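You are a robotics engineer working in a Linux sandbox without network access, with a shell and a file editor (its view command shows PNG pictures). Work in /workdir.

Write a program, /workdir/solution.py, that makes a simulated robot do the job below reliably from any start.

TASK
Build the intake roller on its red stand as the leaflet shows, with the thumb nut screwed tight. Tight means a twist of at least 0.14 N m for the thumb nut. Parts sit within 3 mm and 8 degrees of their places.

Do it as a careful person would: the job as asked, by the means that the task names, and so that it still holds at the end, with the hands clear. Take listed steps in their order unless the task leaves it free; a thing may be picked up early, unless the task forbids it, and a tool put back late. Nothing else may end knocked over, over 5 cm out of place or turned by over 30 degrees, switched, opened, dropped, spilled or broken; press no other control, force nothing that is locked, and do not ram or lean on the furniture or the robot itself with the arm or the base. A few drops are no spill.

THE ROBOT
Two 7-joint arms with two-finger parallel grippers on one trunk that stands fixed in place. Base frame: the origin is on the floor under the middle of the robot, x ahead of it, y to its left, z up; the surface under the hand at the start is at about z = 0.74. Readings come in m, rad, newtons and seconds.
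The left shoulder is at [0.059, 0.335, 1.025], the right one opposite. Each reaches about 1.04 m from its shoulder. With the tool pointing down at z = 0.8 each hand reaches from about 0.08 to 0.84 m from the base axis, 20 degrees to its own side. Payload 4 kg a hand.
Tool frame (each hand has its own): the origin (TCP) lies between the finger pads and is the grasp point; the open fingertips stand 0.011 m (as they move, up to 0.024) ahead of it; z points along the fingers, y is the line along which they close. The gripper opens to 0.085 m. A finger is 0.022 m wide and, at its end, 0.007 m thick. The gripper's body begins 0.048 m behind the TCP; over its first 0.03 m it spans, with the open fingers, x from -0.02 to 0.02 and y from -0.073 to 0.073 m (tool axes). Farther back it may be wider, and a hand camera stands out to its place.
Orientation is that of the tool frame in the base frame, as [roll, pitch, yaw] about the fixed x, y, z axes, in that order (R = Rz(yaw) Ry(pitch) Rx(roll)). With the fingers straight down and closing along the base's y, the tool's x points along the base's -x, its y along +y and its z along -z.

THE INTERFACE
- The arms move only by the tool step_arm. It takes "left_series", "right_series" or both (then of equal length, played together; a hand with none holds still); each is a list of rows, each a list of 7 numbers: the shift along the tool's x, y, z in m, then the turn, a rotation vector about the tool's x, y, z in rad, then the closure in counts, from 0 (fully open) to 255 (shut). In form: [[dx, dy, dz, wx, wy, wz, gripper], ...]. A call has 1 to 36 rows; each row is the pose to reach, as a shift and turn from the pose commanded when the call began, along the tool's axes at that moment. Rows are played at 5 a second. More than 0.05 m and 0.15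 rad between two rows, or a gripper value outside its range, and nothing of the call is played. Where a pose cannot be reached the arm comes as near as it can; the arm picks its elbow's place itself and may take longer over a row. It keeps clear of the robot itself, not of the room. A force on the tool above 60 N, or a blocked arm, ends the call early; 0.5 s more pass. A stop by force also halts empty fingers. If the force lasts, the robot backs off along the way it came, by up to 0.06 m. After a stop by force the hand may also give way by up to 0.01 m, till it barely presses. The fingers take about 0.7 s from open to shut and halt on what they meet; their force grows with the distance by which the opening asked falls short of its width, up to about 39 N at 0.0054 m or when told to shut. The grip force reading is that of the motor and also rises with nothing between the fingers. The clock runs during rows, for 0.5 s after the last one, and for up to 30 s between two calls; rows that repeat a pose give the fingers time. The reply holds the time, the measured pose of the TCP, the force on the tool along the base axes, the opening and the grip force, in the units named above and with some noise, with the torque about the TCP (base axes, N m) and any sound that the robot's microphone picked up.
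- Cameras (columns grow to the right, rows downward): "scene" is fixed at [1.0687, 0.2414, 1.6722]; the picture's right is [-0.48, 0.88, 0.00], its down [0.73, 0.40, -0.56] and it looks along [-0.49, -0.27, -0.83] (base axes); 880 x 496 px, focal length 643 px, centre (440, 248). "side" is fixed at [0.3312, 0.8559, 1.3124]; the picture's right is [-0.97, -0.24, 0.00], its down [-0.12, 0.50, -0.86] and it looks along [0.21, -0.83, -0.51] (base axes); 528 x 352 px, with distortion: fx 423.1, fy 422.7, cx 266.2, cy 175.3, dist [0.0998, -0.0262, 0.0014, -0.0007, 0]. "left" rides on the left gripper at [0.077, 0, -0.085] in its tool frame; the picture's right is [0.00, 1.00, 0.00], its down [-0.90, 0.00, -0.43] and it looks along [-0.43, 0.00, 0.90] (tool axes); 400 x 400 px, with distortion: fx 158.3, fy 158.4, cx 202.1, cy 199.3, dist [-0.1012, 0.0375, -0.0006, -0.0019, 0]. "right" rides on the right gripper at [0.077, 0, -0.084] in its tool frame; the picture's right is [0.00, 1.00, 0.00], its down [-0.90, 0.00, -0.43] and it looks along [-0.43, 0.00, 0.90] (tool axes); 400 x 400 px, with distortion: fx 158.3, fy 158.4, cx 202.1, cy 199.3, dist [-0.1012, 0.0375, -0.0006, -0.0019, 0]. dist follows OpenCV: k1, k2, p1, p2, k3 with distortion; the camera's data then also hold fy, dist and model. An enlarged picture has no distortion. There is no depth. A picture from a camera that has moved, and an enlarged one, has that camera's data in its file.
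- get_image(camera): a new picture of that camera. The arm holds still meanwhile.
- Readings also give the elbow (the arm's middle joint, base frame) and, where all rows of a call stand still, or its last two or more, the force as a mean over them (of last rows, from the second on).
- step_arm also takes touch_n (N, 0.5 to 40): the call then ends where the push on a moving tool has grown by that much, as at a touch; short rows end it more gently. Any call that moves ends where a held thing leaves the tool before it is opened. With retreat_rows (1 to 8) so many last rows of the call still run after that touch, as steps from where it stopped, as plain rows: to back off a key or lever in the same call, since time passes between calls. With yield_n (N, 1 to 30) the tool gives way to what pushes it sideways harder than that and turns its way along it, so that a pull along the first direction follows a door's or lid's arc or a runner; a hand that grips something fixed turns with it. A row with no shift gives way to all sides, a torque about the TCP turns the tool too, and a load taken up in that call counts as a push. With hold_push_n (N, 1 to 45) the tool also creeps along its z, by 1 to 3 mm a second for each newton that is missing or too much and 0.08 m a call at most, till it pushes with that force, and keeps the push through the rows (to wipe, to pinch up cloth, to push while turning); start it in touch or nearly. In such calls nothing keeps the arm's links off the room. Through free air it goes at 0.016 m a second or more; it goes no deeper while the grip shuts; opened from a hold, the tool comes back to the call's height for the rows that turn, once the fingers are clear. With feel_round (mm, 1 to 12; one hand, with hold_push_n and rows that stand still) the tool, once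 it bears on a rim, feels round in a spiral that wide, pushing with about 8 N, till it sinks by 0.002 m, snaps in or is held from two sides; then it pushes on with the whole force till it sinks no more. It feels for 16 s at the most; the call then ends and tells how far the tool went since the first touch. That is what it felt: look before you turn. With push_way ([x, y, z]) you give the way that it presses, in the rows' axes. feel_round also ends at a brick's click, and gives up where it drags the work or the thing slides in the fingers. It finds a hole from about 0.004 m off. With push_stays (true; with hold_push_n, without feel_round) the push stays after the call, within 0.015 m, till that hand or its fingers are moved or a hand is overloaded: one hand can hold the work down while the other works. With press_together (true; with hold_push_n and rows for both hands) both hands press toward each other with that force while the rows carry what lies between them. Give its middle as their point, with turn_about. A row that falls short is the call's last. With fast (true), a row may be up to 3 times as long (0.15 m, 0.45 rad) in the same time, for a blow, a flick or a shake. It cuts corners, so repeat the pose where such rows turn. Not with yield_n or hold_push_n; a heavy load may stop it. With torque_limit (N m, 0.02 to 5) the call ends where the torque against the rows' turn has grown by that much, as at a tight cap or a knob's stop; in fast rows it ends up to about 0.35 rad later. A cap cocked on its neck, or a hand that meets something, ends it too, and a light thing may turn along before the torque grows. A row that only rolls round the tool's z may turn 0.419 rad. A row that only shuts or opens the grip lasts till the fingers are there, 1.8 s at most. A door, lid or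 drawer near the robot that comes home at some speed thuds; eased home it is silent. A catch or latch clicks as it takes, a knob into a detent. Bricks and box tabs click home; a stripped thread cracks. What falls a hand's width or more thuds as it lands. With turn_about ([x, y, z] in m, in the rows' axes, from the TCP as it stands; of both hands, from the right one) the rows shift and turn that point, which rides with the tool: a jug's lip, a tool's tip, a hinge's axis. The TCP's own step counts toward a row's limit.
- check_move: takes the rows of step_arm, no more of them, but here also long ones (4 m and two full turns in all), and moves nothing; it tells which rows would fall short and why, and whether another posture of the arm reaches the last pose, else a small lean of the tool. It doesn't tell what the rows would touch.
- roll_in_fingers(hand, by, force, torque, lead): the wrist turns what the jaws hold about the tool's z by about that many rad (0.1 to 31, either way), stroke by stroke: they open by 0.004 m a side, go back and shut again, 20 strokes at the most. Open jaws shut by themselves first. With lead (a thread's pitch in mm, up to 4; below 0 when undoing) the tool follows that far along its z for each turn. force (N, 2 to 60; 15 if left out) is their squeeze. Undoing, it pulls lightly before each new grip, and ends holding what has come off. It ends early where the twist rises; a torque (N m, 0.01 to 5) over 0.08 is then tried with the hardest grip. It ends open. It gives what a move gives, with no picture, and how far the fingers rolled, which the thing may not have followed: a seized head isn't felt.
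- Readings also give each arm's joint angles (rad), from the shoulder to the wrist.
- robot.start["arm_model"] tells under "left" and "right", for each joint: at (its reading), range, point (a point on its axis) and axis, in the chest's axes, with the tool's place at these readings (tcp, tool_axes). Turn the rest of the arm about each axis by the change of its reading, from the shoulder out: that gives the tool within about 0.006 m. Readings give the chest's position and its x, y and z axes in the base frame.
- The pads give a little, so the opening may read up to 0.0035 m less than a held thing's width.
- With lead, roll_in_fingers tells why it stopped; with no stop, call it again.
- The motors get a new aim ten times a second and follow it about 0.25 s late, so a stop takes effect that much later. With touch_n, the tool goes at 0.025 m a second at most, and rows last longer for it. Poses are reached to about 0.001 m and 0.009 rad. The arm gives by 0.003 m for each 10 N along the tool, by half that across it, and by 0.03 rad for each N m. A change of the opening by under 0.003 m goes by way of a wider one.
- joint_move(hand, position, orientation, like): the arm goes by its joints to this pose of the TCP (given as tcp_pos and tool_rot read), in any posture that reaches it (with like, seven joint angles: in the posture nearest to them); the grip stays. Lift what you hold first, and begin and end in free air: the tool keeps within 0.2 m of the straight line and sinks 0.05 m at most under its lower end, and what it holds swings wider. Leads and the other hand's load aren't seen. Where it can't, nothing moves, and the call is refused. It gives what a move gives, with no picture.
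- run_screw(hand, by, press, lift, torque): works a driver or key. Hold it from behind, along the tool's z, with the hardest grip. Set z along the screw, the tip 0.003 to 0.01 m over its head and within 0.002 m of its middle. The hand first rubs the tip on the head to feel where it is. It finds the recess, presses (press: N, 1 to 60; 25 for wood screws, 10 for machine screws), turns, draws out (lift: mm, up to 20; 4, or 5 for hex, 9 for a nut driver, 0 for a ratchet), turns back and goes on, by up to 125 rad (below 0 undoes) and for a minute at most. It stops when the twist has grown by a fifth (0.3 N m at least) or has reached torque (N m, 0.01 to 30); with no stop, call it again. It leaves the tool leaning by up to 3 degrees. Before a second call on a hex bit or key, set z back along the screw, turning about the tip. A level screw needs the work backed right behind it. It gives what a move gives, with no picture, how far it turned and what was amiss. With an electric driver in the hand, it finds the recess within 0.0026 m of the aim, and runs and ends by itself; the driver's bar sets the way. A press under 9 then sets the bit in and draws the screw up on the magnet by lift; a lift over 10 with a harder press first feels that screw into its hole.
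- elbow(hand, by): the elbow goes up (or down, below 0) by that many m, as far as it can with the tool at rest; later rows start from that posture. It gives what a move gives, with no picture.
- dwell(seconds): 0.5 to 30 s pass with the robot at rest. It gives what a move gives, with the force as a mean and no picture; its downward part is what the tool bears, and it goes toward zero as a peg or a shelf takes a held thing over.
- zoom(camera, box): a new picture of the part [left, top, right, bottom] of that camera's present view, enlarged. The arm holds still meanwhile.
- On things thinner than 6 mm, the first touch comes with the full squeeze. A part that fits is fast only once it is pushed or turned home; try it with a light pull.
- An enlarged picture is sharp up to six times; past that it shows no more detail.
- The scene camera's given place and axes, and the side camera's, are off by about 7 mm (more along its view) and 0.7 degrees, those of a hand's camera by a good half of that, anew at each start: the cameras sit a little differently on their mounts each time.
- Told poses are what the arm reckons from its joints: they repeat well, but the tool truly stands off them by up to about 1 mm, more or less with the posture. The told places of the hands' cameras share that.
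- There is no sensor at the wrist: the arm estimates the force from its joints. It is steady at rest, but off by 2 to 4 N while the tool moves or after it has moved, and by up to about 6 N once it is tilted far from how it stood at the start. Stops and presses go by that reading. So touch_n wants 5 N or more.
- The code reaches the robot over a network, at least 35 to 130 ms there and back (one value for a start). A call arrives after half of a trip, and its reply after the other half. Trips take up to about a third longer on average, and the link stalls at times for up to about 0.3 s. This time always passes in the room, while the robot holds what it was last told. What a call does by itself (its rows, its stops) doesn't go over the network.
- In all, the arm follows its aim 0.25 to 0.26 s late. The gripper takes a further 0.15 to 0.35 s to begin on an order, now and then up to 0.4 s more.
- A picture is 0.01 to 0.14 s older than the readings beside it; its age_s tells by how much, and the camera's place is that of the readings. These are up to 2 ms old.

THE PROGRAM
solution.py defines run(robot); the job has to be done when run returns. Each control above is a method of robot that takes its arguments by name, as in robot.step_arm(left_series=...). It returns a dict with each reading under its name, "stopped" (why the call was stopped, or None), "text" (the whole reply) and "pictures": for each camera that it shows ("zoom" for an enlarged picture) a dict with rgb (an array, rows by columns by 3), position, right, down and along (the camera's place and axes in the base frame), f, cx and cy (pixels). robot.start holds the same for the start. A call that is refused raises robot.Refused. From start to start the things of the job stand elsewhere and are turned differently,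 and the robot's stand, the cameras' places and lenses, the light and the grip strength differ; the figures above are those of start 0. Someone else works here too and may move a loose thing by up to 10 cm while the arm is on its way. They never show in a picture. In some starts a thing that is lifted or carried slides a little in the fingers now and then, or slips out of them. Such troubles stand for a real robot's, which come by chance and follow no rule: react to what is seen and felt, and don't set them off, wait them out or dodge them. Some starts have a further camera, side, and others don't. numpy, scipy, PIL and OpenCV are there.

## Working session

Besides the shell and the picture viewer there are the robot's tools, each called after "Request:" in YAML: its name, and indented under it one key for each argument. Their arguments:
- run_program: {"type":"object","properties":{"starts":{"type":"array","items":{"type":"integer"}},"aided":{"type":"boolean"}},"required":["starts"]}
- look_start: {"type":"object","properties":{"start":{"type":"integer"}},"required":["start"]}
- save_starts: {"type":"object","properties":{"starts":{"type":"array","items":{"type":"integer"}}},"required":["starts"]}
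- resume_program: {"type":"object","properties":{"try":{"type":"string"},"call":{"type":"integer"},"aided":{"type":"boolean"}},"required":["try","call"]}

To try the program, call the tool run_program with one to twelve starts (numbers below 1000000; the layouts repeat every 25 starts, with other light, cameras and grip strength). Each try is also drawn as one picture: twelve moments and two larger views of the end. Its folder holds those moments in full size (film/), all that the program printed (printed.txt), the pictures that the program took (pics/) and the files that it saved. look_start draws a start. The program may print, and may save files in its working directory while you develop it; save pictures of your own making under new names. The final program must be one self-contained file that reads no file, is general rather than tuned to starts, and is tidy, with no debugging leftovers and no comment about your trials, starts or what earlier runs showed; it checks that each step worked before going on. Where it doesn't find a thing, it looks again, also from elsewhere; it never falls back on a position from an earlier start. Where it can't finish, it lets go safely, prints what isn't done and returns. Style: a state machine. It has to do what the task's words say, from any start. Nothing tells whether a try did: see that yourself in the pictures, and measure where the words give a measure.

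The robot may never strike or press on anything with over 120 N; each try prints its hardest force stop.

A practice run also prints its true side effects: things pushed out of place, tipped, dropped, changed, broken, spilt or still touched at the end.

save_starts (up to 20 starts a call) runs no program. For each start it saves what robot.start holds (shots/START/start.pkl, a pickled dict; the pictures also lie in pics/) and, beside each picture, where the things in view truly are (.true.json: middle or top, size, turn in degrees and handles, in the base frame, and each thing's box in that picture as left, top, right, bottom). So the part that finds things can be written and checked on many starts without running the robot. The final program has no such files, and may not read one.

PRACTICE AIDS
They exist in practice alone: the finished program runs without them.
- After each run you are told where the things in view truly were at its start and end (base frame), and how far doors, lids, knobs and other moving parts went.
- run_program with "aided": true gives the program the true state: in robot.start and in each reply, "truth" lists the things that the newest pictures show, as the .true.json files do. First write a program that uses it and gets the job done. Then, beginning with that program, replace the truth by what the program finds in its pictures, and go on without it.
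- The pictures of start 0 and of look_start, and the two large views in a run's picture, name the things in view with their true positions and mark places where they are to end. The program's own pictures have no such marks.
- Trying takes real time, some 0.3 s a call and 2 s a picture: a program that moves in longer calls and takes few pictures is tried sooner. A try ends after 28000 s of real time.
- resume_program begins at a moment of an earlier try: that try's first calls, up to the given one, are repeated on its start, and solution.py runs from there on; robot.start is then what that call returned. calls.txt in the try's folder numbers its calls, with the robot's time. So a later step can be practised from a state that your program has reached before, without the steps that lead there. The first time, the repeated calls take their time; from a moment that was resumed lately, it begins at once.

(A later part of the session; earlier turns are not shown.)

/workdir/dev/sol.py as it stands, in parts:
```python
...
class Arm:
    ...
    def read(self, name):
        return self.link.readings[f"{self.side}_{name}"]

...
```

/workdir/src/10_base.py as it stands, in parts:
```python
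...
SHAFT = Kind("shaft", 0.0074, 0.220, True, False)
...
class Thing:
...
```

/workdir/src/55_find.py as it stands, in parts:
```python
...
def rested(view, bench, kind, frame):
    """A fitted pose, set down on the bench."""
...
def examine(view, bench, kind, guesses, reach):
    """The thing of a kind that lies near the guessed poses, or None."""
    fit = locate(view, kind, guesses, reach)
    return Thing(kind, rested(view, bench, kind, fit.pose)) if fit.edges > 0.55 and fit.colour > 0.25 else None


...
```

```bash
cd /workdir && cat src/70_job.py; cat dev/build.py dev/trace.py
```

```text
# ---------------------------------------------------------------------------- the job

class State(Enum):
    FIND_STAND = auto()
    CALIBRATE = auto()
    SURVEY = auto()
    CHOOSE = auto()
    APPROACH = auto()
    GRIP = auto()
    CARRY = auto()
    ALIGN = auto()
    LOWER = auto()
    RELEASE = auto()
    SCREW = auto()
    RECOVER = auto()
    GIVE_UP = auto()
    DONE = auto()


# Heading (for the left arm), tilt and bearing in degrees, and distance.
HUB_VIEWS = ((-75, 10, 10, 0.38), (70, 20, 30, 0.19), (-100, 54, 40, 0.18), (-90, 35, -10, 0.2), (-10, 54, 15, 0.21))
# Shifts in mm and turns in degrees with which a part that catches is offered again.
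NUDGES = ((0, 0, 0), (0, 0, 0), (1.5, 0, 3), (-1.5, 0, -3), (0, 1.5, -3), (0, -1.5, 3))
TOUCH, SEATED, TIGHT_TWIST = 10, 0.004, 0.2
MOST_SETBACKS = 8       # with any one part


class Job:
    """Each state's method does one step, checks it and gives the next state."""

    def __init__(self, robot):
        self.link = Link(robot)
        self.arms = [Arm(self.link, side) for side in ("left", "right")]
        self.bench = Bench(pose((0.62, 0, TABLE_GUESS + TABLE_BELOW_HUB)), self.arms)
        self.calibrated = False
        self.plan = None
        self.bad_grasps = []
        self.setbacks = self.surveys = self.offers = 0

    def run(self):
        state = State.FIND_STAND
        while state is not State.DONE:
            try:
                state = getattr(self, state.name.lower())()
            except Trouble as trouble:
                print(f"{state.name}: {trouble}")
                self.setbacks += 1
                state = State.RECOVER if self.setbacks < MOST_SETBACKS else State.GIVE_UP

    # ------------------------------------------------------------------------ moves

    def travel(self, arm, stops):
        path = route(arm, self.bench, stops)
        if path is None and apart(arm.goal, arm.home)[0] > 0.01 and not arm.load:
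            self.go_home(arm)
            path = route(arm, self.bench, stops)
        if path is None:
            raise Trouble(f"the {arm.side} hand has no free way")
        if not arm.play(path):
            raise Trouble(f"the {arm.side} hand was stopped on its way")

    def go_home(self, arm):
        if apart(arm.goal, arm.home)[0] > 0.01:
            path = route(arm, self.bench, [arm.home])
            if path is None or not arm.play(path):
                arm.slide(shifted(arm.goal, max(arm.home[2, 3] + 0.03 - arm.goal[2, 3], 0) * Z))
        if abs(arm.joints - arm.home_joints).max() > 0.2:
            arm.reset()

    def take_viewpoint(self, arm, point, distance, tilt, bearing, headings):
        """Tells whether the hand got to a place from which it sees the point."""
        options = viewpoints(arm, self.bench, point, distance, tilt * DEG, bearing * DEG, np.array(headings) * DEG)
        if options:
            self.travel(arm, options[:1])
        return bool(options)

    def take_station(self, arm, point):
        """Brings a camera high over a point of the table; from another side in each survey."""
        tilt, bearing, heading = ((10, 10, -90), (25, 10, -60), (20, 0, -30))[self.surveys % 3]
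        return self.take_viewpoint(arm, point, 0.41, tilt, bearing, (heading + np.array([0, 15, -15, 30])) * arm.sign)

    def bias(self, grasp):
        return sum(3 for bad in self.bad_grasps if (np.array(apart(bad, grasp)) < (0.015, 0.3)).all())

    # ------------------------------------------------------------------------ states

    def find_stand(self):
        level = self.bench.hub[2, 3]
        for arm in self.arms:
            arm.reset()
        for side_step, arm in itertools.product((0.12, 0.4), self.arms):
            point = np.array([0.58, side_step * arm.sign, TABLE_GUESS])
            if self.take_station(arm, point):
                for place in spots(arm.look(point, 0.3), "maroon", STAND_RADIUS, level):
                    view = arm.look(place, 0.07)
                    hub = sight_hub(view, pose(place))
                    if hub is not None:
                        self.bench.hub = pose(view.on_level(view.project(hub[:3, 3]), level))
                        return State.CALIBRATE
            self.go_home(arm)
        self.surveys += 1
        raise Trouble("the stand is not in sight")

    def calibrate(self):
        """Views of the hub from several sides give its pose and how each camera sits."""
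        sightings, hub = [], self.bench.hub
        for arm in sorted(self.arms, key=lambda arm: -apart(arm.goal, arm.home)[0]):
            seen = []
            for heading, tilt, bearing, distance in HUB_VIEWS:
                headings = (heading + np.array([0, -15, 15, -30])) * arm.sign
                if self.take_viewpoint(arm, hub[:3, 3], distance, tilt, bearing, headings):
                    view = arm.look(hub[:3, 3], 0.04)
                    seen.append((view, sight_hub(view, hub)))
            seen = [(view, frame) for view, frame in seen if frame is not None]
            if len(seen) < 3:
                raise Trouble(f"the {arm.side} camera does not make out the stand's hub")
            sightings += seen
            self.go_home(arm)
        self.bench.hub, self.calibrated = calibrate(sightings, hub), True
        return State.SURVEY

    def survey(self):
        bench = self.bench
        bench.loose = []
        for arm in self.arms:
            for side_step in (0.45, 0.15):
                middle = np.array([0.58, bench.hub[1, 3] + side_step * arm.sign, TABLE_GUESS])
                if self.take_station(arm, middle):
                    for ahead in (-0.14, 0.16):
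                        scan(arm, bench, middle + ahead * X, 0.18)
            self.go_home(arm)
        self.surveys += 1
        if not any(thing.kind is bench.wanted[0] for thing in bench.loose):
            raise Trouble(f"no {bench.wanted[0].name} is in sight")
        return State.CHOOSE

    def choose(self):
        for arm in self.arms:
            self.go_home(arm)
        kind = self.bench.wanted[0]
        things = [thing for thing in self.bench.loose if thing.kind is kind]
        if not things:
            return State.SURVEY
        plans = [plan_move(arm, self.bench, thing, self.bias) for thing in things for arm in self.arms]
        if not any(plans):
            raise Trouble(f"the {kind.name} cannot be gripped where it lies")
        self.plan = min(filter(None, plans), key=lambda plan: plan.cost)
        return State.APPROACH

    def approach(self):
        """Goes over the part, looks at it and its neighbours afresh, and settles the grasp."""
        bench, arm, thing = self.bench, self.plan.arm, self.plan.thing
        kind = thing.kind
        arm.open_to(self.plan.opening)
        self.travel(arm, way_in(self.plan.grasp)[::3])
        guesses = [thing.pose] + ([] if kind is SHAFT else resting_poses(bench, kind, thing.place))
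        seen = examine(arm.look(thing.place, max(kind.radius, kind.height / 2) + 0.018), bench, kind, guesses, 0.01)
        if seen:
            thing.pose = twin(kind, seen.pose, thing.pose)
        else:
            bench.loose.remove(thing)
        scan(arm, bench, thing.place, 0.13)
        plan = seen and plan_move(arm, bench, thing, lambda grasp: self.bias(grasp) + 2 * apart(grasp, arm.goal)[1])
        if not plan:
            self.setbacks += 1
            return State.CHOOSE if self.setbacks < MOST_SETBACKS else State.GIVE_UP
        if plan.opening != self.plan.opening:
            arm.open_to(plan.opening)
        self.plan = plan
        return State.GRIP

    def grip(self):
        plan, arm, kind = self.plan, self.plan.arm, self.plan.thing.kind
        way = way_in(plan.grasp)[::3]
        self.travel(arm, way)
        self.bad_grasps.append(plan.grasp)
        arm.slide(plan.grasp, shift=0.005, touch_n=TOUCH)
        if apart(arm.pose, plan.grasp)[0] < 0.004:
            arm.open_to(0)
            if arm.holds(kind):
                self.bad_grasps.pop()
                self.bench.loose.remove(plan.thing)
                arm.load = Thing(kind, plan.hold)
                arm.slide(shifted(arm.goal, APPROACH * Z), shift=0.015)
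                return State.CARRY
            arm.open_to(plan.opening)
        arm.slide(way[0], shift=0.015)
        raise Trouble(f"the {kind.name} was not gripped")

    def carry(self):
        arm, seat = self.plan.arm, self.plan.seat
        self.check_load(arm)
        self.travel(arm, way_on(self.bench, arm.load.kind, seat @ inverse(arm.load.pose), seat))
        self.offers = 0
        return State.ALIGN

    def check_load(self, arm):
        self.link.rest()
        if not arm.holds(arm.load.kind):
            raise Trouble(f"the {arm.load.kind.name} has left the fingers")

    def align(self):
        """Measures the part in the fingers against the shaft's top; the other hand's camera
        does that for the shaft itself, against the hub."""
        bench, arm = self.bench, self.plan.arm
        kind, shaft = arm.load.kind, bench.shaft
        self.check_load(arm)
        if kind is SHAFT:
            watcher = next(other for other in self.arms if other is not arm)
            point = bench.hub[:3, 3] + 0.04 * Z
            across = arm.angles(arm.goal)[0] / DEG + 90 * arm.sign
            self.take_viewpoint(watcher, point, 0.22, 54, 10, across + np.array([0, 15, 30, 45]) * arm.sign)
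            view = watcher.look(point, 0.06)
            hub = sight_hub(view, bench.hub)
            if hub is not None:
                view.tool = shifted(view.tool, bench.hub[:3, 3] - view.on_level(view.project(hub[:3, 3]), bench.hub[2, 3]))
            seen = sight_load(view, arm)
        else:
            seen = sight_load(arm.look(carry(arm.pose, arm.load.place), kind.radius + 0.015), arm)
            top = sight_shaft(arm.look(carry(shaft, SHOULDER * Z), 0.02), bench)
            shaft = shaft if top is None else top
        if seen is not None:
            arm.load.pose = inverse(arm.pose) @ seen
        seat = twin(kind, shaft @ inverse(bench.shaft) @ bench.seat(kind), arm.pose @ arm.load.pose)
        self.plan.seat = seat
        return State.LOWER

    def lower(self):
        """Guides the part down till it touches; one that catches at the top is offered again."""
        arm, seat = self.plan.arm, self.plan.seat
        kind, (x, y, angle) = arm.load.kind, NUDGES[self.offers]
        tool = shifted(seat, np.array([x, y, 0]) / 1000) @ spin(angle * DEG) @ inverse(arm.load.pose)
        beside, over, _, _ = way_on(self.bench, kind, tool, seat)
        if room_on_shaft(arm, self.bench, kind, np.array([[beside, over, tool]]))[0] < -0.003:
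            raise Trouble(f"the {kind.name} has turned too far in the fingers")
        arm.slide(over, shift=0.02)
        down = (tool[2, 3] - SEATED - over[2, 3]) * Z
        entry = max(down[2], -0.03) * Z
        if arm.slide(shifted(over, entry), shift=0.003, touch_n=TOUCH) and entry[2] > down[2]:
            arm.slide(shifted(seat @ inverse(arm.load.pose), -SEATED * Z), shift=0.005, touch_n=TOUCH)
        self.check_load(arm)
        if arm.pose[2, 3] < max(tool[2, 3] + SEATED, over[2, 3] - 0.03):
            return State.RELEASE
        arm.play(arm.through([arm.goal, over, beside], shift=0.015))
        self.offers += 1
        if self.offers == len(NUDGES):
            raise Trouble(f"the {kind.name} does not go on")
        return State.ALIGN

    def release(self):
        """Lets go, draws back and looks whether the part is on its seat."""
        bench, arm, seat = self.bench, self.plan.arm, self.plan.seat
        load, short = arm.load, (arm.pose @ arm.load.pose - seat)[2, 3]
        arm.slide(shifted(arm.goal, (arm.pose - arm.goal)[2, 3] * Z))
        arm.open_to(release_width(load.kind))
        arm.load = None
        arm.slide(arm.goal @ pose(-RETREAT * Z), shift=0.02)
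        middle = carry(seat, (COLLAR_MIDDLE if load.kind is SHAFT else short / 2) * Z)
        rise = sight_on_shaft(arm.look(middle, load.kind.radius + 0.02 + abs(short) / 2), load.kind, seat, short)
        bench.built.append(Thing(load.kind, bench.seat(load.kind)))
        self.setbacks, self.bad_grasps = 0, []
        return State.CHOOSE if bench.wanted else State.SCREW

    def screw(self):
        bench = self.bench
        for arm in self.arms:
            self.go_home(arm)
        nut = bench.built[-1]
        arm, grasp = plan_screwing(self.arms, bench, nut)
        above = grasp @ pose(-0.015 * Z)
        arm.open_to(release_width(NUT))
        self.travel(arm, [above, grasp])
        if not arm.slide(grasp, shift=0.005, touch_n=TOUCH):
            arm.slide(above)
            raise Trouble("the fingers do not get round the thumb nut")
        rolled = 0
        while rolled < 60:
            reply = self.link.call("roll_in_fingers", hand=arm.side, by=15, force=15, torque=TIGHT_TWIST, lead=PITCH_MM)
            rolled += reply["fingers rolled"]
            if reply["stopped"]:
                break
        arm.goal = arm.pose
        arm.open_to(release_width(NUT))
        arm.slide(arm.goal @ pose(-0.015 * Z))
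        rise = sight_on_shaft(arm.look(nut.place, 0.03), NUT, shifted(nut.pose, -NUT_TRAVEL * Z), NUT_TRAVEL)
        self.go_home(arm)
        return State.DONE

    def recover(self):
        """Puts back what is held, clears the hands and looks over the bench again."""
        self.let_go()
        if not self.calibrated:
            return State.FIND_STAND
        return State.SURVEY if self.bench.wanted else State.SCREW

    def let_go(self):
        self.link.rest()
        for arm in self.arms:
            if arm.load and arm.width > 0.005:
                self.travel(arm, [shifted(self.plan.grasp, APPROACH * Z), self.plan.grasp])
                arm.slide(self.plan.grasp, shift=0.005, touch_n=TOUCH)
                arm.open_to(self.plan.opening)
                arm.slide(way_in(arm.goal)[0], shift=0.015)
            arm.load = None
        for arm in self.arms:
            self.go_home(arm)

    def give_up(self):
        try:
            self.let_go()
        except Trouble as trouble:
            print(f"The hands could not be cleared: {trouble}")
        left = [f"fit the {kind.name}" for kind in self.bench.wanted] + ["screw the thumb nut tight"]
        print("Not done: " + ", ".join(left) + ".")
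        return State.DONE


def run(robot):
    Job(robot).run()
"""python dev/build.py [extra dev files...] : src/*.py (+ extras) -> solution.py"""
import glob,sys
t=''.join(open(f).read() for f in sorted(glob.glob('/workdir/src/*.py')))
t=t.rstrip('\n')+'\n'
open('/workdir/dev/sol.py','w').write(t)
for f in sys.argv[1:]: t+='\n\n'+open(f).read()
open('/workdir/solution.py','w').write(t)
print(t.count('\n'),'lines')
# ---- development tracing (not part of the final program)
import pickle as _pk, time as _tm, traceback as _tb, os as _os
_G=dict(t0=_tm.time(),views=[],job=None,state='',n=0)
def _log(*a):
    with open('log.txt','a') as f: print(*a,file=f)
def _f(v,d=1): return np.array2string(np.round(np.asarray(v,float),d),separator=',',suppress_small=True,max_line_width=300).replace(' ','')
_call=Link.call
def _lcall(self,control,**kw):
    _G['n']+=1
    r=_call(self,control,**kw)
    if control not in('zoom','dwell'):
        side=kw.get('hand') or ('left' if 'left_series' in kw else 'right'); R=self.readings
        extra=[l[:230] for l in r['text'].split('\n') if not l.startswith(('left_','right_','chest','clock','stopped','truth')) and l.strip() and 'joints allow a turn' not in l]
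        _log('  #%d'%_G['n'],control[:5],side[0],len(kw.get(side+'_series',[])),'t',R['clock'],_f(np.array(R[side+'_tcp_pos'])*1000),'F',_f(R[side+'_ft_force'],0),'w %.1f'%(1000*R[side+'_width']),'q',_f(R[side+'_joint angles'],2),r['stopped'] or '',extra or '')
    return r
Link.call=_lcall
_look=Arm.look
def _alook(self,point,half):
    v=_look(self,point,half); pic=dict(self.link.readings['pictures']['zoom'])
    v.no=len(_G['views'])
    _G['views'].append(dict(state=_G['state'],side=self.side,pic=pic,tool=self.pose,point=np.array(point),half=half,mount=self.mount,err=self.mount_error,grey=self.grey,width=self.width,fits=[],call=_G['n'],
        load=(self.load.kind.name,self.load.pose) if self.load else None,built=len(_G['job'].bench.built),hub=_G['job'].bench.hub,truth=self.link.readings.get('truth')))
    return v
Arm.look=_alook
_locate=locate
def locate(view,kind,guesses,reach,*a):
    fit=_locate(view,kind,guesses,reach,*a)
    _G['views'][view.no]['fits'].append((kind.name,fit.pose,fit.edges,fit.colour,guesses[0]))
    _log('  fit v%d'%view.no,kind.name,'e %.2f c %.2f'%(fit.edges,fit.colour),_f(fit.pose[:3,3]*1000),'lean %.1f'%(lean_of(fit.pose)/DEG))
    return fit
def _wrap(name,show):
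    fn=globals()[name]
    def g(*a):
        r=fn(*a); _log('  '+name,show(r,*a)); return r
    globals()[name]=g
def _rel(a,b):
    return 'None' if b is None else '%s %s'%(_f((b-a)[:3,3]*1000),_f(turn_of(b[:3,:3]@a[:3,:3].T)/DEG))
_wrap('sight_load',lambda r,v,h:_rel(h.pose@h.load.pose,r))
_wrap('sight_shaft',lambda r,v,b:_rel(b.shaft@pose(SHOULDER*Z),None if r is None else r@pose(SHOULDER*Z)))
_wrap('sight_on_shaft',lambda r,v,k,s,h:'%s touch %.1f'%(r and round(r*1000,1),h*1000))
_wrap('calibrate',lambda r,s,h:'%s yaw %.2f n %d'%(_f(r[:3,3]*1000),r[1,0]/DEG,len(s)))
def _state(name):
    fn=getattr(Job,name)
    def g(self):
        _G['job']=self; _G['state']=name; b=self.bench; p=self.plan
        _log(name.upper(),b.wanted[0].name if b.wanted else '','real %.0f'%(_tm.time()-_G['t0']),'call',_G['n'],
             '%s cost %.1f tilt %.0f head %.0f>%.0f open %.0f'%(p.arm.side,p.cost,np.arccos(-p.hold[2,2])/DEG,p.arm.angles(p.grasp)[0]/DEG,p.arm.angles(p.seat@inverse(p.hold))[0]/DEG,p.opening*1000) if name in('approach','grip') else '')
        if name=='choose':
            _pk.dump(_G['views'],open('views.pkl','wb'))
            if len(b.built)>=STOP_AT: return State.DONE
        try: r=fn(self)
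        except Trouble as e: _log('TROUBLE',e); raise
        if name=='survey': _log('  loose',[(t.kind.name[:5],_f(t.place*1000,0),round(lean_of(t.pose)/DEG)) for t in b.loose])
        return r
    setattr(Job,name,g)
for _s in State:
    if _s is not State.DONE: _state(_s.name.lower())
STOP_AT=99
def run(robot):
    try: Job(robot).run()
    except Exception: _log(_tb.format_exc()); print('CRASH',_tb.format_exc()[-200:])
    finally: _pk.dump(_G['views'],open('views.pkl','wb')); _log('END real %.0f'%(_tm.time()-_G['t0']))
```

```bash
cd /workdir && python - <<'E'
import re
p='src/55_find.py'; t=open(p).read()
t=t.replace("""    return Thing(kind, rested(view, bench, kind, fit.pose)) if fit.edges > 0.55 and fit.colour > 0.25 else None""",
"""    if fit.edges < 0.63 or fit.colour < (0.1 if kind is SHAFT else 0.3):
        return None
    return Thing(kind, rested(view, bench, kind, fit.pose))""")
open(p,'w').write(t)
E
python dev/build.py dev/trace.py; ls runs | tail -5
```

```text
1610 lines
015_start16
015_start8
016_start1
016_start15
016_start8
```

Request:
run_program:
  starts: [1,8,15,3,9,4]

```text
start 1: the program ran to its end; ended at 884 s after 679 calls; force stops 0; side effects: roller spacer on the floor; picture: runs/017_start1/film.png
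truly, at the start (base frame, m): roller shaft middle [0.74, 0.02, 0.767], turned 0.0 degrees; ball bearing middle [0.733, 0.318, 0.753], turned -12.0 degrees; toothed pulley middle [0.657, -0.288, 0.758], turned -31.0 degrees; roller wheel middle [0.426, 0.103, 0.75], turned -176.0 degrees; short spacer middle [0.504, -0.032, 0.755], turned -71.0 degrees; roller wheel middle [0.502, -0.317, 0.759], turned -174.0 degrees; long spacer middle [0.651, 0.285, 0.764], turned 19.0 degrees; roller wheel middle [0.683, 0.224, 0.759], turned 97.0 degrees; short spacer middle [0.65, 0.116, 0.755], turned 90.0 degrees; roller wheel middle [0.737, -0.29, 0.759], turned -138.0 degrees; ball bearing middle [0.717, -0.151, 0.753], turned 33.0 degrees; thumb nut middle [0.6, -0.384, 0.75], turned 44.0 degrees; roller stand middle [0.605, 0.02, 0.764], turned -90.0 degrees; roller board middle [0.635, 0.02, 0.753], turned -90.0 degrees
truly, at the end (base frame, m): roller shaft middle [0.597, 0.153, 0.772], turned 4.0 degrees; ball bearing middle [0.599, 0.092, 0.777], turned 4.0 degrees; toothed pulley middle [0.599, 0.106, 0.776], turned 4.0 degrees; roller wheel middle [0.598, 0.125, 0.775], turned 177.0 degrees; short spacer middle [0.333, 0.091, 0.006], turned 132.0 degrees; roller wheel middle [0.688, -0.04, 0.759], turned -83.0 degrees; long spacer middle [0.666, -0.008, 0.773], turned 2.0 degrees; roller wheel middle [0.6, -0.002, 0.79], turned 86.0 degrees; short spacer middle [0.605, 0.024, 0.788], turned 72.0 degrees; roller wheel middle [0.596, -0.075, 0.759], turned 74.0 degrees; ball bearing middle [0.593, -0.039, 0.773], turned -43.0 degrees; thumb nut middle [0.726, 0.178, 0.761], turned -171.0 degrees

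start 8: the program ran to its end; ended at 804 s after 413 calls; force stops 0; side effects: none; picture: runs/017_start8/film.png
truly, at the start (base frame, m): roller shaft middle [0.79, 0.07, 0.767], turned 0.0 degrees; ball bearing middle [0.673, 0.45, 0.744], turned 162.0 degrees; toothed pulley middle [0.536, -0.31, 0.749], turned 120.0 degrees; roller wheel middle [0.61, 0.3, 0.759], turned -44.0 degrees; short spacer middle [0.827, -0.204, 0.755], turned -134.0 degrees; roller wheel middle [0.722, -0.167, 0.759], turned 67.0 degrees; long spacer middle [0.692, 0.16, 0.764], turned -163.0 degrees; roller wheel middle [0.771, 0.372, 0.759], turned 133.0 degrees; short spacer middle [0.706, 0.334, 0.755], turned 150.0 degrees; roller wheel middle [0.719, -0.295, 0.756], turned 160.0 degrees; ball bearing middle [0.534, 0.063, 0.751], turned -148.0 degrees; thumb nut middle [0.706, -0.229, 0.759], turned 162.0 degrees; roller stand middle [0.655, 0.07, 0.764], turned -90.0 degrees
truly, at the end (base frame, m): roller shaft middle [0.655, 0.07, 0.867], turned -34.0 degrees; ball bearing middle [0.655, 0.07, 0.794], turned 146.0 degrees; toothed pulley middle [0.655, 0.07, 0.807], turned 86.0 degrees; roller wheel middle [0.655, 0.07, 0.826], turned -34.0 degrees; short spacer middle [0.655, 0.07, 0.925], turned -95.0 degrees; roller wheel middle [0.655, 0.07, 0.909], turned 86.0 degrees; long spacer middle [0.655, 0.07, 0.884], turned -167.0 degrees; roller wheel middle [0.655, 0.07, 0.859], turned 86.0 degrees; short spacer middle [0.655, 0.07, 0.842], turned 139.0 degrees; roller wheel middle [0.655, 0.07, 0.941], turned 146.0 degrees; ball bearing middle [0.655, 0.07, 0.956], turned -94.0 degrees; thumb nut middle [0.655, 0.07, 0.973], turned 161.0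 degrees

start 15: the program ran to its end; ended at 917 s after 506 calls; force stops 0; side effects: none; picture: runs/017_start15/film.png
truly, at the start (base frame, m): roller shaft middle [0.74, -0.03, 0.767], turned 0.0 degrees; ball bearing middle [0.723, 0.166, 0.753], turned -78.0 degrees; toothed pulley middle [0.577, -0.442, 0.749], turned -68.0 degrees; roller wheel middle [0.658, 0.171, 0.759], turned 9.0 degrees; short spacer middle [0.469, 0.007, 0.751], turned 91.0 degrees; roller wheel middle [0.73, -0.203, 0.759], turned 167.0 degrees; long spacer middle [0.514, 0.077, 0.764], turned 0.0 degrees; roller wheel middle [0.73, 0.286, 0.759], turned -155.0 degrees; short spacer middle [0.65, 0.372, 0.746], turned -104.0 degrees; roller wheel middle [0.754, -0.417, 0.75], turned 49.0 degrees; ball bearing middle [0.666, -0.235, 0.753], turned -143.0 degrees; thumb nut middle [0.469, -0.045, 0.752], turned 95.0 degrees; roller stand middle [0.605, -0.03, 0.764], turned -90.0 degrees; roller board middle [0.635, -0.03, 0.753], turned -90.0 degrees
truly, at the end (base frame, m): roller shaft middle [0.605, -0.03, 0.867], turned -33.0 degrees; ball bearing middle [0.605, -0.03, 0.956], turned -92.0 degrees; toothed pulley middle [0.605, -0.03, 0.807], turned -32.0 degrees; roller wheel middle [0.605, -0.03, 0.941], turned 28.0 degrees; short spacer middle [0.605, -0.03, 0.925], turned -70.0 degrees; roller wheel middle [0.605, -0.03, 0.859], turned -152.0 degrees; long spacer middle [0.605, -0.03, 0.884], turned 3.0 degrees; roller wheel middle [0.605, -0.03, 0.909], turned -153.0 degrees; short spacer middle [0.605, -0.03, 0.842], turned -138.0 degrees; roller wheel middle [0.605, -0.03, 0.826], turned 88.0 degrees; ball bearing middle [0.605,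 -0.03, 0.794], turned -152.0 degrees; thumb nut middle [0.605, -0.03, 0.973], turned -17.0 degrees
LOWER: the long spacer does not go on

start 3: the program ran to its end; ended at 829 s after 414 calls; force stops 0; side effects: none; picture: runs/017_start3/film.png
truly, at the start (base frame, m): roller shaft middle [0.74, -0.08, 0.767], turned 0.0 degrees; ball bearing middle [0.738, 0.254, 0.753], turned 100.0 degrees; toothed pulley middle [0.549, -0.481, 0.749], turned -142.0 degrees; roller wheel middle [0.763, 0.198, 0.759], turned 90.0 degrees; short spacer middle [0.659, -0.373, 0.755], turned -66.0 degrees; roller wheel middle [0.671, -0.454, 0.755], turned 16.0 degrees; long spacer middle [0.628, 0.112, 0.764], turned 6.0 degrees; roller wheel middle [0.663, 0.042, 0.759], turned 176.0 degrees; short spacer middle [0.491, -0.043, 0.755], turned -98.0 degrees; roller wheel middle [0.669, -0.285, 0.759], turned -42.0 degrees; ball bearing middle [0.697, -0.16, 0.753], turned -10.0 degrees; thumb nut middle [0.643, -0.195, 0.759], turned 65.0 degrees; roller stand middle [0.605, -0.08, 0.764], turned -90.0 degrees; roller board middle [0.635, -0.08, 0.753], turned -90.0 degrees
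truly, at the end (base frame, m): roller shaft middle [0.605, -0.08, 0.867], turned 147.0 degrees; ball bearing middle [0.605, -0.08, 0.794], turned 88.0 degrees; toothed pulley middle [0.605, -0.08, 0.807], turned -92.0 degrees; roller wheel middle [0.605, -0.08, 0.941], turned 89.0 degrees; short spacer middle [0.605, -0.08, 0.842], turned -44.0 degrees; roller wheel middle [0.605, -0.08, 0.909], turned 29.0 degrees; long spacer middle [0.605, -0.08, 0.884], turned 5.0 degrees; roller wheel middle [0.605, -0.08, 0.859], turned 149.0 degrees; short spacer middle [0.605, -0.081, 0.925], turned -123.0 degrees; roller wheel middle [0.605, -0.08, 0.826], turned -32.0 degrees; ball bearing middle [0.605, -0.08, 0.956], turned 29.0 degrees; thumb nut middle [0.605, -0.08, 0.973], turned 55.0 degrees; roller stand middle [0.605, -0.08, 0.764], turned -90.0 degrees; roller board middle [0.635, -0.08, 0.753], turned -90.0 degrees

start 9: the program ran to its end; ended at 598 s after 389 calls; force stops 0; side effects: none; picture: runs/017_start9/film.png
truly, at the start (base frame, m): roller shaft middle [0.79, 0.02, 0.767], turned 0.0 degrees; ball bearing middle [0.557, 0.038, 0.753], turned 123.0 degrees; toothed pulley middle [0.605, -0.2, 0.758], turned -67.0 degrees; roller wheel middle [0.61, 0.25, 0.759], turned -44.0 degrees; short spacer middle [0.744, -0.126, 0.755], turned -123.0 degrees; roller wheel middle [0.79, -0.269, 0.759], turned -149.0 degrees; long spacer middle [0.685, 0.278, 0.764], turned 169.0 degrees; roller wheel middle [0.742, 0.365, 0.759], turned -124.0 degrees; short spacer middle [0.806, 0.254, 0.755], turned -9.0 degrees; roller wheel middle [0.755, -0.18, 0.759], turned 94.0 degrees; ball bearing middle [0.679, 0.178, 0.753],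 turned 64.0 degrees; thumb nut middle [0.7, -0.256, 0.759], turned 44.0 degrees; roller stand middle [0.655, 0.02, 0.764], turned -90.0 degrees; roller board middle [0.685, 0.02, 0.753], turned -90.0 degrees
truly, at the end (base frame, m): roller shaft middle [0.655, 0.02, 0.867], turned -30.0 degrees; ball bearing middle [0.655, 0.02, 0.794], turned 150.0 degrees; toothed pulley middle [0.655, 0.019, 0.807], turned -90.0 degrees; roller wheel middle [0.655, 0.019, 0.826], turned -30.0 degrees; short spacer middle [0.655, 0.02, 0.925], turned -118.0 degrees; roller wheel middle [0.655, 0.019, 0.909], turned -149.0 degrees; long spacer middle [0.655, 0.02, 0.884], turned 160.0 degrees; roller wheel middle [0.655, 0.02, 0.859], turned -151.0 degrees; short spacer middle [0.655, 0.02, 0.842], turned -25.0 degrees; roller wheel middle [0.655, 0.019, 0.941], turned 91.0 degrees; ball bearing middle [0.655, 0.019, 0.956], turned 91.0 degrees; thumb nut middle [0.73, -0.252, 0.759], turned -108.0 degrees

start 4: the program ran to its end; ended at 585 s after 432 calls; force stops 0; side effects: none; picture: runs/017_start4/film.png
truly, at the start (base frame, m): roller shaft middle [0.74, 0.02, 0.767], turned 0.0 degrees; ball bearing middle [0.654, 0.126, 0.753], turned -132.0 degrees; toothed pulley middle [0.699, -0.325, 0.758], turned -117.0 degrees; roller wheel middle [0.56, 0.25, 0.759], turned -44.0 degrees; short spacer middle [0.515, 0.097, 0.755], turned -50.0 degrees; roller wheel middle [0.562, -0.351, 0.755], turned -164.0 degrees; long spacer middle [0.751, 0.169, 0.764], turned -125.0 degrees; roller wheel middle [0.686, 0.254, 0.759], turned 105.0 degrees; short spacer middle [0.648, 0.418, 0.746], turned -53.0 degrees; roller wheel middle [0.692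, -0.137, 0.759], turned 171.0 degrees; ball bearing middle [0.737, -0.245, 0.753], turned -158.0 degrees; thumb nut middle [0.451, -0.324, 0.75], turned 39.0 degrees; roller stand middle [0.605, 0.02, 0.764], turned -90.0 degrees; roller board middle [0.635, 0.02, 0.753], turned -90.0 degrees
truly, at the end (base frame, m): roller shaft middle [0.605, 0.02, 0.867], turned -30.0 degrees; ball bearing middle [0.654, 0.126, 0.753], turned -132.0 degrees; toothed pulley middle [0.605, 0.02, 0.807], turned -89.0 degrees; roller wheel middle [0.605, 0.02, 0.826], turned -30.0 degrees; short spacer middle [0.515, 0.097, 0.755], turned -50.0 degrees; roller wheel middle [0.562, -0.351, 0.755], turned -164.0 degrees; long spacer middle [0.751, 0.169, 0.764], turned -125.0 degrees; roller wheel middle [0.605, 0.02, 0.859], turned 90.0 degrees; short spacer middle [0.605, 0.02, 0.843], turned -78.0 degrees; roller wheel middle [0.692, -0.137, 0.759], turned 171.0 degrees; ball bearing middle [0.605, 0.019, 0.794], turned -91.0 degrees; thumb nut middle [0.451, -0.324, 0.75], turned 39.0 degrees
Not done: fit the long spacer, fit the orange wheel, fit the short spacer, fit the green wheel, fit the ball bearing, fit the thumb nut, screw the thumb nut tight.
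```

```bash
cd /workdir; for s in 1 9 4; do echo == $s; grep -v '^  #' runs/017_start$s/log.txt | grep -v '^  fit' | cut -c1-150 | head -150; done | head -330
```

```text
== 1
FIND_STAND shaft real 0 call 0 
CALIBRATE shaft real 12 call 6 
  calibrate [604.7,20.,779.2] yaw 0.01 n 10
SURVEY shaft real 86 call 42 
  loose [('green', '[428.,104.,750.]', 0), ('orang', '[683.,223.,759.]', 0), ('ball ', '[733.,317.,754.]', 0), ('shaft', '[742.,19.,761.]', 90), ('lon
CHOOSE shaft real 153 call 81 
APPROACH shaft real 155 call 81 left cost 5.1 tilt 90 head -90>-105 open 21
GRIP shaft real 174 call 89 left cost 4.0 tilt 90 head -90>-105 open 29
CARRY shaft real 182 call 93 
ALIGN shaft real 187 call 95 
  sight_load [1.,3.5,-1.9] [-0.6,0.1,-0.8]
LOWER shaft real 197 call 99 
RELEASE shaft real 208 call 103 
  sight_on_shaft 2.2 touch -0.9
CHOOSE ball bearing real 216 call 108 
APPROACH ball bearing real 226 call 110 left cost 0.3 tilt 54 head -58>-75 open 45
GRIP ball bearing real 236 call 115 left cost 0.4 tilt 54 head -57>-75 open 45
CARRY ball bearing real 246 call 119 
ALIGN ball bearing real 251 call 121 
  sight_load [-0.7,0.5,0.] [0.,0.,0.4]
  sight_shaft [-0.2,-1.2,-0.] [0.4,-0.1,-0.]
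LOWER ball bearing real 256 call 124 
RELEASE ball bearing real 279 call 128 
  sight_on_shaft 2.7 touch 0.1
CHOOSE toothed pulley real 287 call 133 
APPROACH toothed pulley real 291 call 134 right cost 0.3 tilt 54 head 74>75 open 58
GRIP toothed pulley real 300 call 139 right cost 0.4 tilt 54 head 73>75 open 58
CARRY toothed pulley real 307 call 143 
ALIGN toothed pulley real 312 call 145 
  sight_load [0.3,0.3,0.] [0.,-0.,-0.2]
  sight_shaft [0.3,0.3,-0.] [-0.1,0.1,-0.]
LOWER toothed pulley real 316 call 148 
RELEASE toothed pulley real 336 call 152 
  sight_on_shaft 0.3 touch -0.3
CHOOSE green wheel real 342 call 157 
APPROACH green wheel real 346 call 158 left cost 0.3 tilt 54 head -116>-90 open 67
GRIP green wheel real 356 call 164 left cost 0.3 tilt 54 head -116>-90 open 67
CARRY green wheel real 362 call 168 
ALIGN green wheel real 365 call 170 
  sight_load [-0.6,-0.4,0.] [0.,-0.,-0.]
  sight_shaft None
LOWER green wheel real 370 call 173 
RELEASE green wheel real 390 call 177 
  sight_on_shaft 0.5 touch 0.5
CHOOSE short spacer real 400 call 182 
APPROACH short spacer real 406 call 183 left cost 0.3 tilt 54 head -76>-90 open 37
GRIP short spacer real 418 call 190 left cost 0.3 tilt 54 head -76>-90 open 37
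CARRY short spacer real 426 call 194 
ALIGN short spacer real 429 call 196 
  sight_load [-0.5,-1.8,-5.2] [-0.,0.,1.2]
  sight_shaft [0.,-1.4,-0.] [0.4,-0.,-0.]
LOWER short spacer real 434 call 199 
ALIGN short spacer real 448 call 204 
  sight_load [-0.2,1.4,0.] [-0.,-0.,0.2]
  sight_shaft None
LOWER short spacer real 452 call 207 
ALIGN short spacer real 462 call 211 
  sight_load [0.2,-1.1,0.] [-0.,-0.,0.4]
  sight_shaft None
LOWER short spacer real 467 call 214 
RELEASE short spacer real 478 call 218 
  sight_on_shaft None touch -3.8
CHOOSE orange wheel real 483 call 223 
APPROACH orange wheel real 488 call 224 left cost 0.3 tilt 54 head -68>-75 open 67
GRIP orange wheel real 501 call 232 left cost 0.3 tilt 54 head -67>-75 open 67
CARRY orange wheel real 508 call 236 
ALIGN orange wheel real 511 call 238 
  sight_load [-0.7,-0.3,0.] [-0.,-0.,-0.3]
  sight_shaft None
LOWER orange wheel real 515 call 241 
RELEASE orange wheel real 527 call 245 
  sight_on_shaft None touch -3.5
CHOOSE long spacer real 533 call 250 
APPROACH long spacer real 537 call 251 left cost 0.3 tilt 54 head -67>-90 open 37
CHOOSE long spacer real 549 call 259 
SURVEY long spacer real 550 call 260 
  loose [('short', '[601.,139.,759.]', 90), ('long ', '[651.,284.,764.]', 0), ('short', '[602.,55.,778.]', 90), ('short', '[596.,233.,759.]', 90), ('o
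CHOOSE long spacer real 606 call 298 
APPROACH long spacer real 607 call 298 left cost 0.3 tilt 54 head -77>-90 open 37
CHOOSE long spacer real 614 call 304 
SURVEY long spacer real 617 call 305 
  loose [('short', '[603.,142.,759.]', 90), ('short', '[503.,-29.,756.]', 0), ('long ', '[649.,285.,764.]', 0), ('orang', '[502.,-318.,759.]', 0), ('t
CHOOSE long spacer real 672 call 343 
APPROACH long spacer real 673 call 343 left cost 0.3 tilt 54 head -76>-90 open 37
CHOOSE long spacer real 683 call 350 
SURVEY long spacer real 684 call 351 
  loose [('green', '[598.,125.,775.]', 90), ('short', '[599.,90.,796.]', 90), ('short', '[597.,147.,788.]', 90), ('short', '[595.,235.,759.]', 90), ('
CHOOSE long spacer real 749 call 391 
APPROACH long spacer real 750 call 391 left cost 0.3 tilt 54 head -76>-90 open 37
CHOOSE long spacer real 758 call 397 
SURVEY long spacer real 760 call 398 
  loose [('long ', '[651.,287.,764.]', 0), ('short', '[602.,58.,778.]', 90), ('short', '[601.,142.,759.]', 90), ('short', '[602.,58.,778.]', 90), ('or
CHOOSE long spacer real 817 call 434 
APPROACH long spacer real 818 call 434 left cost 0.3 tilt 54 head -72>-90 open 37
CHOOSE long spacer real 828 call 441 
SURVEY long spacer real 830 call 442 
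  loose [('short', '[602.,144.,759.]', 90), ('short', '[503.,-29.,756.]', 0), ('long ', '[649.,285.,764.]', 0), ('orang', '[502.,-318.,759.]', 0), ('g
CHOOSE long spacer real 883 call 477 
APPROACH long spacer real 884 call 477 left cost 0.3 tilt 54 head -74>-90 open 37
CHOOSE long spacer real 894 call 484 
SURVEY long spacer real 897 call 485 
  loose [('green', '[598.,125.,775.]', 90), ('short', '[599.,90.,798.]', 90), ('short', '[597.,147.,786.]', 90), ('long ', '[651.,284.,764.]', 0), ('o
CHOOSE long spacer real 962 call 523 
APPROACH long spacer real 963 call 523 left cost 0.3 tilt 54 head -65>-90 open 37
GRIP long spacer real 973 call 529 left cost 0.3 tilt 54 head -65>-90 open 37
CARRY long spacer real 981 call 533 
ALIGN long spacer real 986 call 535 
  sight_load [-0.6,3.6,0.] [-0.,0.,0.1]
  sight_shaft None
LOWER long spacer real 991 call 538 
RELEASE long spacer real 1005 call 542 
  sight_on_shaft None touch -3.9
CHOOSE orange wheel real 1012 call 547 
APPROACH orange wheel real 1017 call 548 right cost 0.3 tilt 54 head 81>105 open 67
GRIP orange wheel real 1025 call 553 right cost 0.3 tilt 54 head 81>105 open 67
CARRY orange wheel real 1036 call 557 
ALIGN orange wheel real 1040 call 559 
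  sight_load [0.4,0.1,0.] [-0.,0.,0.2]
  sight_shaft None
LOWER orange wheel real 1045 call 562 
RELEASE orange wheel real 1053 call 566 
  sight_on_shaft None touch -3.6
CHOOSE short spacer real 1061 call 571 
APPROACH short spacer real 1070 call 573 left cost 0.5 tilt 54 head -79>-90 open 37
GRIP short spacer real 1084 call 579 left cost 1.2 tilt 54 head -93>-90 open 37
CARRY short spacer real 1093 call 583 
ALIGN short spacer real 1096 call 585 
  sight_load [-0.6,-1.3,0.] [-0.,0.,0.]
  sight_shaft None
LOWER short spacer real 1101 call 588 
RELEASE short spacer real 1112 call 592 
  sight_on_shaft None touch -3.8
CHOOSE green wheel real 1119 call 597 
APPROACH green wheel real 1128 call 599 right cost 0.3 tilt 54 head 42>90 open 67
GRIP green wheel real 1139 call 604 right cost 0.3 tilt 54 head 42>90 open 67
CARRY green wheel real 1146 call 608 
ALIGN green wheel real 1151 call 610 
  sight_load [0.3,0.2,0.] [-0.,0.,0.]
  sight_shaft None
LOWER green wheel real 1156 call 613 
RELEASE green wheel real 1167 call 617 
  sight_on_shaft None touch -3.7
CHOOSE ball bearing real 1175 call 622 
APPROACH ball bearing real 1180 call 623 right cost 0.3 tilt 54 head 77>75 open 45
GRIP ball bearing real 1189 call 628 right cost 0.3 tilt 54 head 78>75 open 45
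CARRY ball bearing real 1197 call 632 
ALIGN ball bearing real 1202 call 634 
  sight_load [0.3,-0.2,0.] [-0.,0.,-0.1]
  sight_shaft None
LOWER ball bearing real 1207 call 637 
== 9
FIND_STAND shaft real 0 call 0 
CALIBRATE shaft real 17 call 6 
  calibrate [654.9,19.6,778.9] yaw -0.19 n 10
SURVEY shaft real 90 call 40 
  loose [('orang', '[741.,365.,759.]', 0), ('ball ', '[556.,38.,753.]', 0), ('green', '[609.,250.,759.]', 0), ('ball ', '[677.,177.,753.]', 0), ('shaf
CHOOSE shaft real 154 call 79 
APPROACH shaft real 157 call 79 left cost 1.4 tilt 78 head -90>-90 open 29
GRIP shaft real 168 call 85 left cost 2.0 tilt 78 head -90>-90 open 29
CARRY shaft real 176 call 89 
ALIGN shaft real 183 call 91 
  sight_load [0.,-1.5,-1.6] [0.8,0.,0.]
LOWER shaft real 193 call 95 
RELEASE shaft real 203 call 99 
  sight_on_shaft -0.6 touch 0.5
CHOOSE ball bearing real 211 call 104 
APPROACH ball bearing real 221 call 107 left cost 0.4 tilt 54 head -102>-75 open 45
GRIP ball bearing real 230 call 112 left cost 0.4 tilt 54 head -102>-75 open 45
CARRY ball bearing real 237 call 116 
ALIGN ball bearing real 240 call 118 
  sight_load [-0.1,0.2,0.] [0.,-0.,0.4]
  sight_shaft [0.4,0.4,0.] [-0.1,0.1,0.]
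LOWER ball bearing real 246 call 121 
RELEASE ball bearing real 273 call 125 
  sight_on_shaft -0.6 touch 0.3
CHOOSE toothed pulley real 282 call 130 
APPROACH toothed pulley real 286 call 131 right cost 0.4 tilt 54 head 97>75 open 58
GRIP toothed pulley real 296 call 136 right cost 0.4 tilt 54 head 98>75 open 58
CARRY toothed pulley real 305 call 140 
ALIGN toothed pulley real 310 call 142 
  sight_load [0.1,0.2,0.] [-0.,0.,0.4]
  sight_shaft None
LOWER toothed pulley real 315 call 145 
RELEASE toothed pulley real 338 call 149 
  sight_on_shaft 2.1 touch -0.1
CHOOSE green wheel real 346 call 154 
APPROACH green wheel real 350 call 155 left cost 0.4 tilt 54 head -74>-60 open 67
GRIP green wheel real 359 call 160 left cost 0.4 tilt 54 head -74>-60 open 67
CARRY green wheel real 369 call 164 
ALIGN green wheel real 374 call 166 
  sight_load [-0.3,0.3,0.] [0.,-0.,-0.2]
  sight_shaft None
LOWER green wheel real 379 call 169 
RELEASE green wheel real 396 call 173 
  sight_on_shaft -0.8 touch 0.3
CHOOSE short spacer real 402 call 178 
APPROACH short spacer real 408 call 179 left cost 0.3 tilt 54 head -60>-75 open 37
GRIP short spacer real 418 call 184 left cost 0.4 tilt 54 head -60>-75 open 37
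CARRY short spacer real 429 call 188 
ALIGN short spacer real 434 call 190 
  sight_load [0.9,-2.,-7.] [0.,-0.,0.5]
  sight_shaft [0.7,0.2,-0.] [-0.1,0.2,-0.]
LOWER short spacer real 439 call 193 
RELEASE short spacer real 461 call 197 
  sight_on_shaft -1.0 touch -3.8
CHOOSE orange wheel real 468 call 202 
APPROACH orange wheel real 477 call 203 left cost 0.3 tilt 54 head -49>-75 open 67
GRIP orange wheel real 489 call 209 left cost 0.3 tilt 54 head -49>-75 open 67
CARRY orange wheel real 500 call 213 
ALIGN orange wheel real 504 call 215 
  sight_load [-0.1,-0.4,0.] [0.,0.,-0.]
  sight_shaft None
LOWER orange wheel real 508 call 218 
RELEASE orange wheel real 528 call 222 
  sight_on_shaft -1.1 touch 6.5
CHOOSE long spacer real 536 call 227 
APPROACH long spacer real 541 call 228 left cost 0.3 tilt 54 head -68>-75 open 37
GRIP long spacer real 550 call 233 left cost 0.3 tilt 54 head -68>-75 open 37
CARRY long spacer real 558 call 237 
ALIGN long spacer real 562 call 239 
  sight_load [-0.2,0.5,0.] [-0.,-0.,0.]
  sight_shaft [0.4,0.3,-0.] [-0.1,0.1,-0.]
LOWER long spacer real 567 call 242 
RELEASE long spacer real 583 call 246 
  sight_on_shaft -1.8 touch -0.2
CHOOSE orange wheel real 591 call 251 
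APPROACH orange wheel real 595 call 252 right cost 0.4 tilt 54 head 61>60 open 67
GRIP orange wheel real 604 call 257 right cost 0.4 tilt 54 head 61>60 open 67
CARRY orange wheel real 612 call 261 
ALIGN orange wheel real 617 call 263 
  sight_load [0.,-0.1,0.] [-0.,-0.,-0.2]
  sight_shaft None
LOWER orange wheel real 621 call 266 
RELEASE orange wheel real 636 call 270 
  sight_on_shaft -0.9 touch 0.4
CHOOSE short spacer real 644 call 275 
APPROACH short spacer real 650 call 276 right cost 0.9 tilt 35 head 74>75 open 37
GRIP short spacer real 660 call 281 right cost 0.9 tilt 35 head 74>75 open 37
CARRY short spacer real 666 call 285 
ALIGN short spacer real 670 call 287 
  sight_load [0.3,0.3,-6.3] [0.,-0.,-0.1]
  sight_shaft [-0.1,0.5,0.] [-0.2,-0.,-0.]
LOWER short spacer real 675 call 290 
RELEASE short spacer real 688 call 294 
  sight_on_shaft 2.3 touch -3.1
CHOOSE green wheel real 697 call 299 
APPROACH green wheel real 701 call 300 right cost 0.4 tilt 54 head 79>75 open 67
GRIP green wheel real 709 call 305 right cost 0.4 tilt 54 head 79>75 open 67
CARRY green wheel real 719 call 309 
ALIGN green wheel real 723 call 311 
  sight_load [-0.1,-0.3,0.] [0.,0.,-0.2]
  sight_shaft None
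LOWER green wheel real 729 call 314 
RELEASE green wheel real 746 call 318 
  sight_on_shaft -0.0 touch 0.1
CHOOSE ball bearing real 759 call 323 
APPROACH ball bearing real 765 call 324 left cost 0.3 tilt 54 head -86>-60 open 45
GRIP ball bearing real 779 call 331 left cost 0.4 tilt 54 head -86>-60 open 45
CARRY ball bearing real 793 call 335 
ALIGN ball bearing real 797 call 337 
  sight_load [-0.5,0.7,0.] [-0.,-0.,-0.]
  sight_shaft [0.5,-0.1,-0.] [0.,0.2,-0.]
LOWER ball bearing real 803 call 340 
RELEASE ball bearing real 819 call 344 
  sight_on_shaft -1.0 touch 1.1
CHOOSE thumb nut real 832 call 349 
APPROACH thumb nut real 835 call 350 right cost 0.3 tilt 54 head 74>75 open 41
GRIP thumb nut real 845 call 355 right cost 0.3 tilt 54 head 74>75 open 41
CARRY thumb nut real 853 call 359 
ALIGN thumb nut real 858 call 361 
  sight_load [-0.3,-1.5,0.] [0.,0.,-0.]
  sight_shaft None
LOWER thumb nut real 863 call 364 
ALIGN thumb nut real 885 call 368 
  sight_load [0.9,3.3,-4.] [0.,0.,-1.4]
  sight_shaft None
LOWER thumb nut real 890 call 371 
RELEASE thumb nut real 906 call 374 
  sight_on_shaft None touch 4.0
SCREW  real 922 call 379 
  sight_on_shaft None touch 6.0
END real 957
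== 4
FIND_STAND shaft real 0 call 0 
CALIBRATE shaft real 11 call 6 
  calibrate [605.1,19.9,779.] yaw -0.11 n 10
SURVEY shaft real 84 call 42 
  loose [('short', '[649.,418.,746.]', 0), ('green', '[560.,250.,759.]', 0), ('short', '[515.,95.,755.]', 0), ('orang', '[686.,254.,759.]', 0), ('ball
CHOOSE shaft real 159 call 84 
APPROACH shaft real 161 call 84 left cost 3.8 tilt 90 head -90>-105 open 29
GRIP shaft real 174 call 91 left cost 3.0 tilt 90 head -89>-90 open 29
CARRY shaft real 183 call 95 
ALIGN shaft real 189 call 97 
  sight_load [0.1,0.3,4.3] [3.1,-0.,-0.7]
LOWER shaft real 198 call 101 
RELEASE shaft real 210 call 105 
  sight_on_shaft 0.1 touch 0.1
CHOOSE ball bearing real 219 call 110 
APPROACH ball bearing real 232 call 113 right cost 0.4 tilt 54 head 67>75 open 45
GRIP ball bearing real 244 call 118 right cost 1.8 tilt 54 head 37>105 open 45
CARRY ball bearing real 256 call 122 
ALIGN ball bearing real 262 call 124 
  sight_load [0.1,-0.6,-4.1] [-12.5,-3.3,0.7]
  sight_shaft [0.3,-0.4,-0.] [0.1,0.1,0.]
LOWER ball bearing real 268 call 127 
RELEASE ball bearing real 293 call 131 
  sight_on_shaft -0.1 touch -0.3
CHOOSE toothed pulley real 301 call 136 
APPROACH toothed pulley real 305 call 137 right cost 0.3 tilt 54 head 62>90 open 58
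GRIP toothed pulley real 315 call 142 right cost 0.3 tilt 54 head 63>90 open 58
CARRY toothed pulley real 325 call 146 
ALIGN toothed pulley real 330 call 148 
  sight_load [-0.1,-0.2,0.] [-0.,-0.,-0.3]
  sight_shaft [0.2,1.4,-0.] [-0.4,0.1,0.]
LOWER toothed pulley real 336 call 151 
RELEASE toothed pulley real 356 call 155 
  sight_on_shaft 0.9 touch 0.2
CHOOSE green wheel real 362 call 160 
APPROACH green wheel real 368 call 161 left cost 0.3 tilt 54 head -89>-75 open 67
GRIP green wheel real 377 call 166 left cost 0.3 tilt 54 head -89>-75 open 67
CARRY green wheel real 385 call 170 
ALIGN green wheel real 388 call 172 
  sight_load [-0.2,-0.,0.] [0.,0.,-0.4]
  sight_shaft [0.8,-1.4,-0.] [0.4,0.2,-0.]
LOWER green wheel real 392 call 175 
RELEASE green wheel real 410 call 179 
  sight_on_shaft -0.4 touch 0.2
CHOOSE short spacer real 417 call 184 
APPROACH short spacer real 424 call 185 left cost 0.3 tilt 54 head -64>-90 open 37
```

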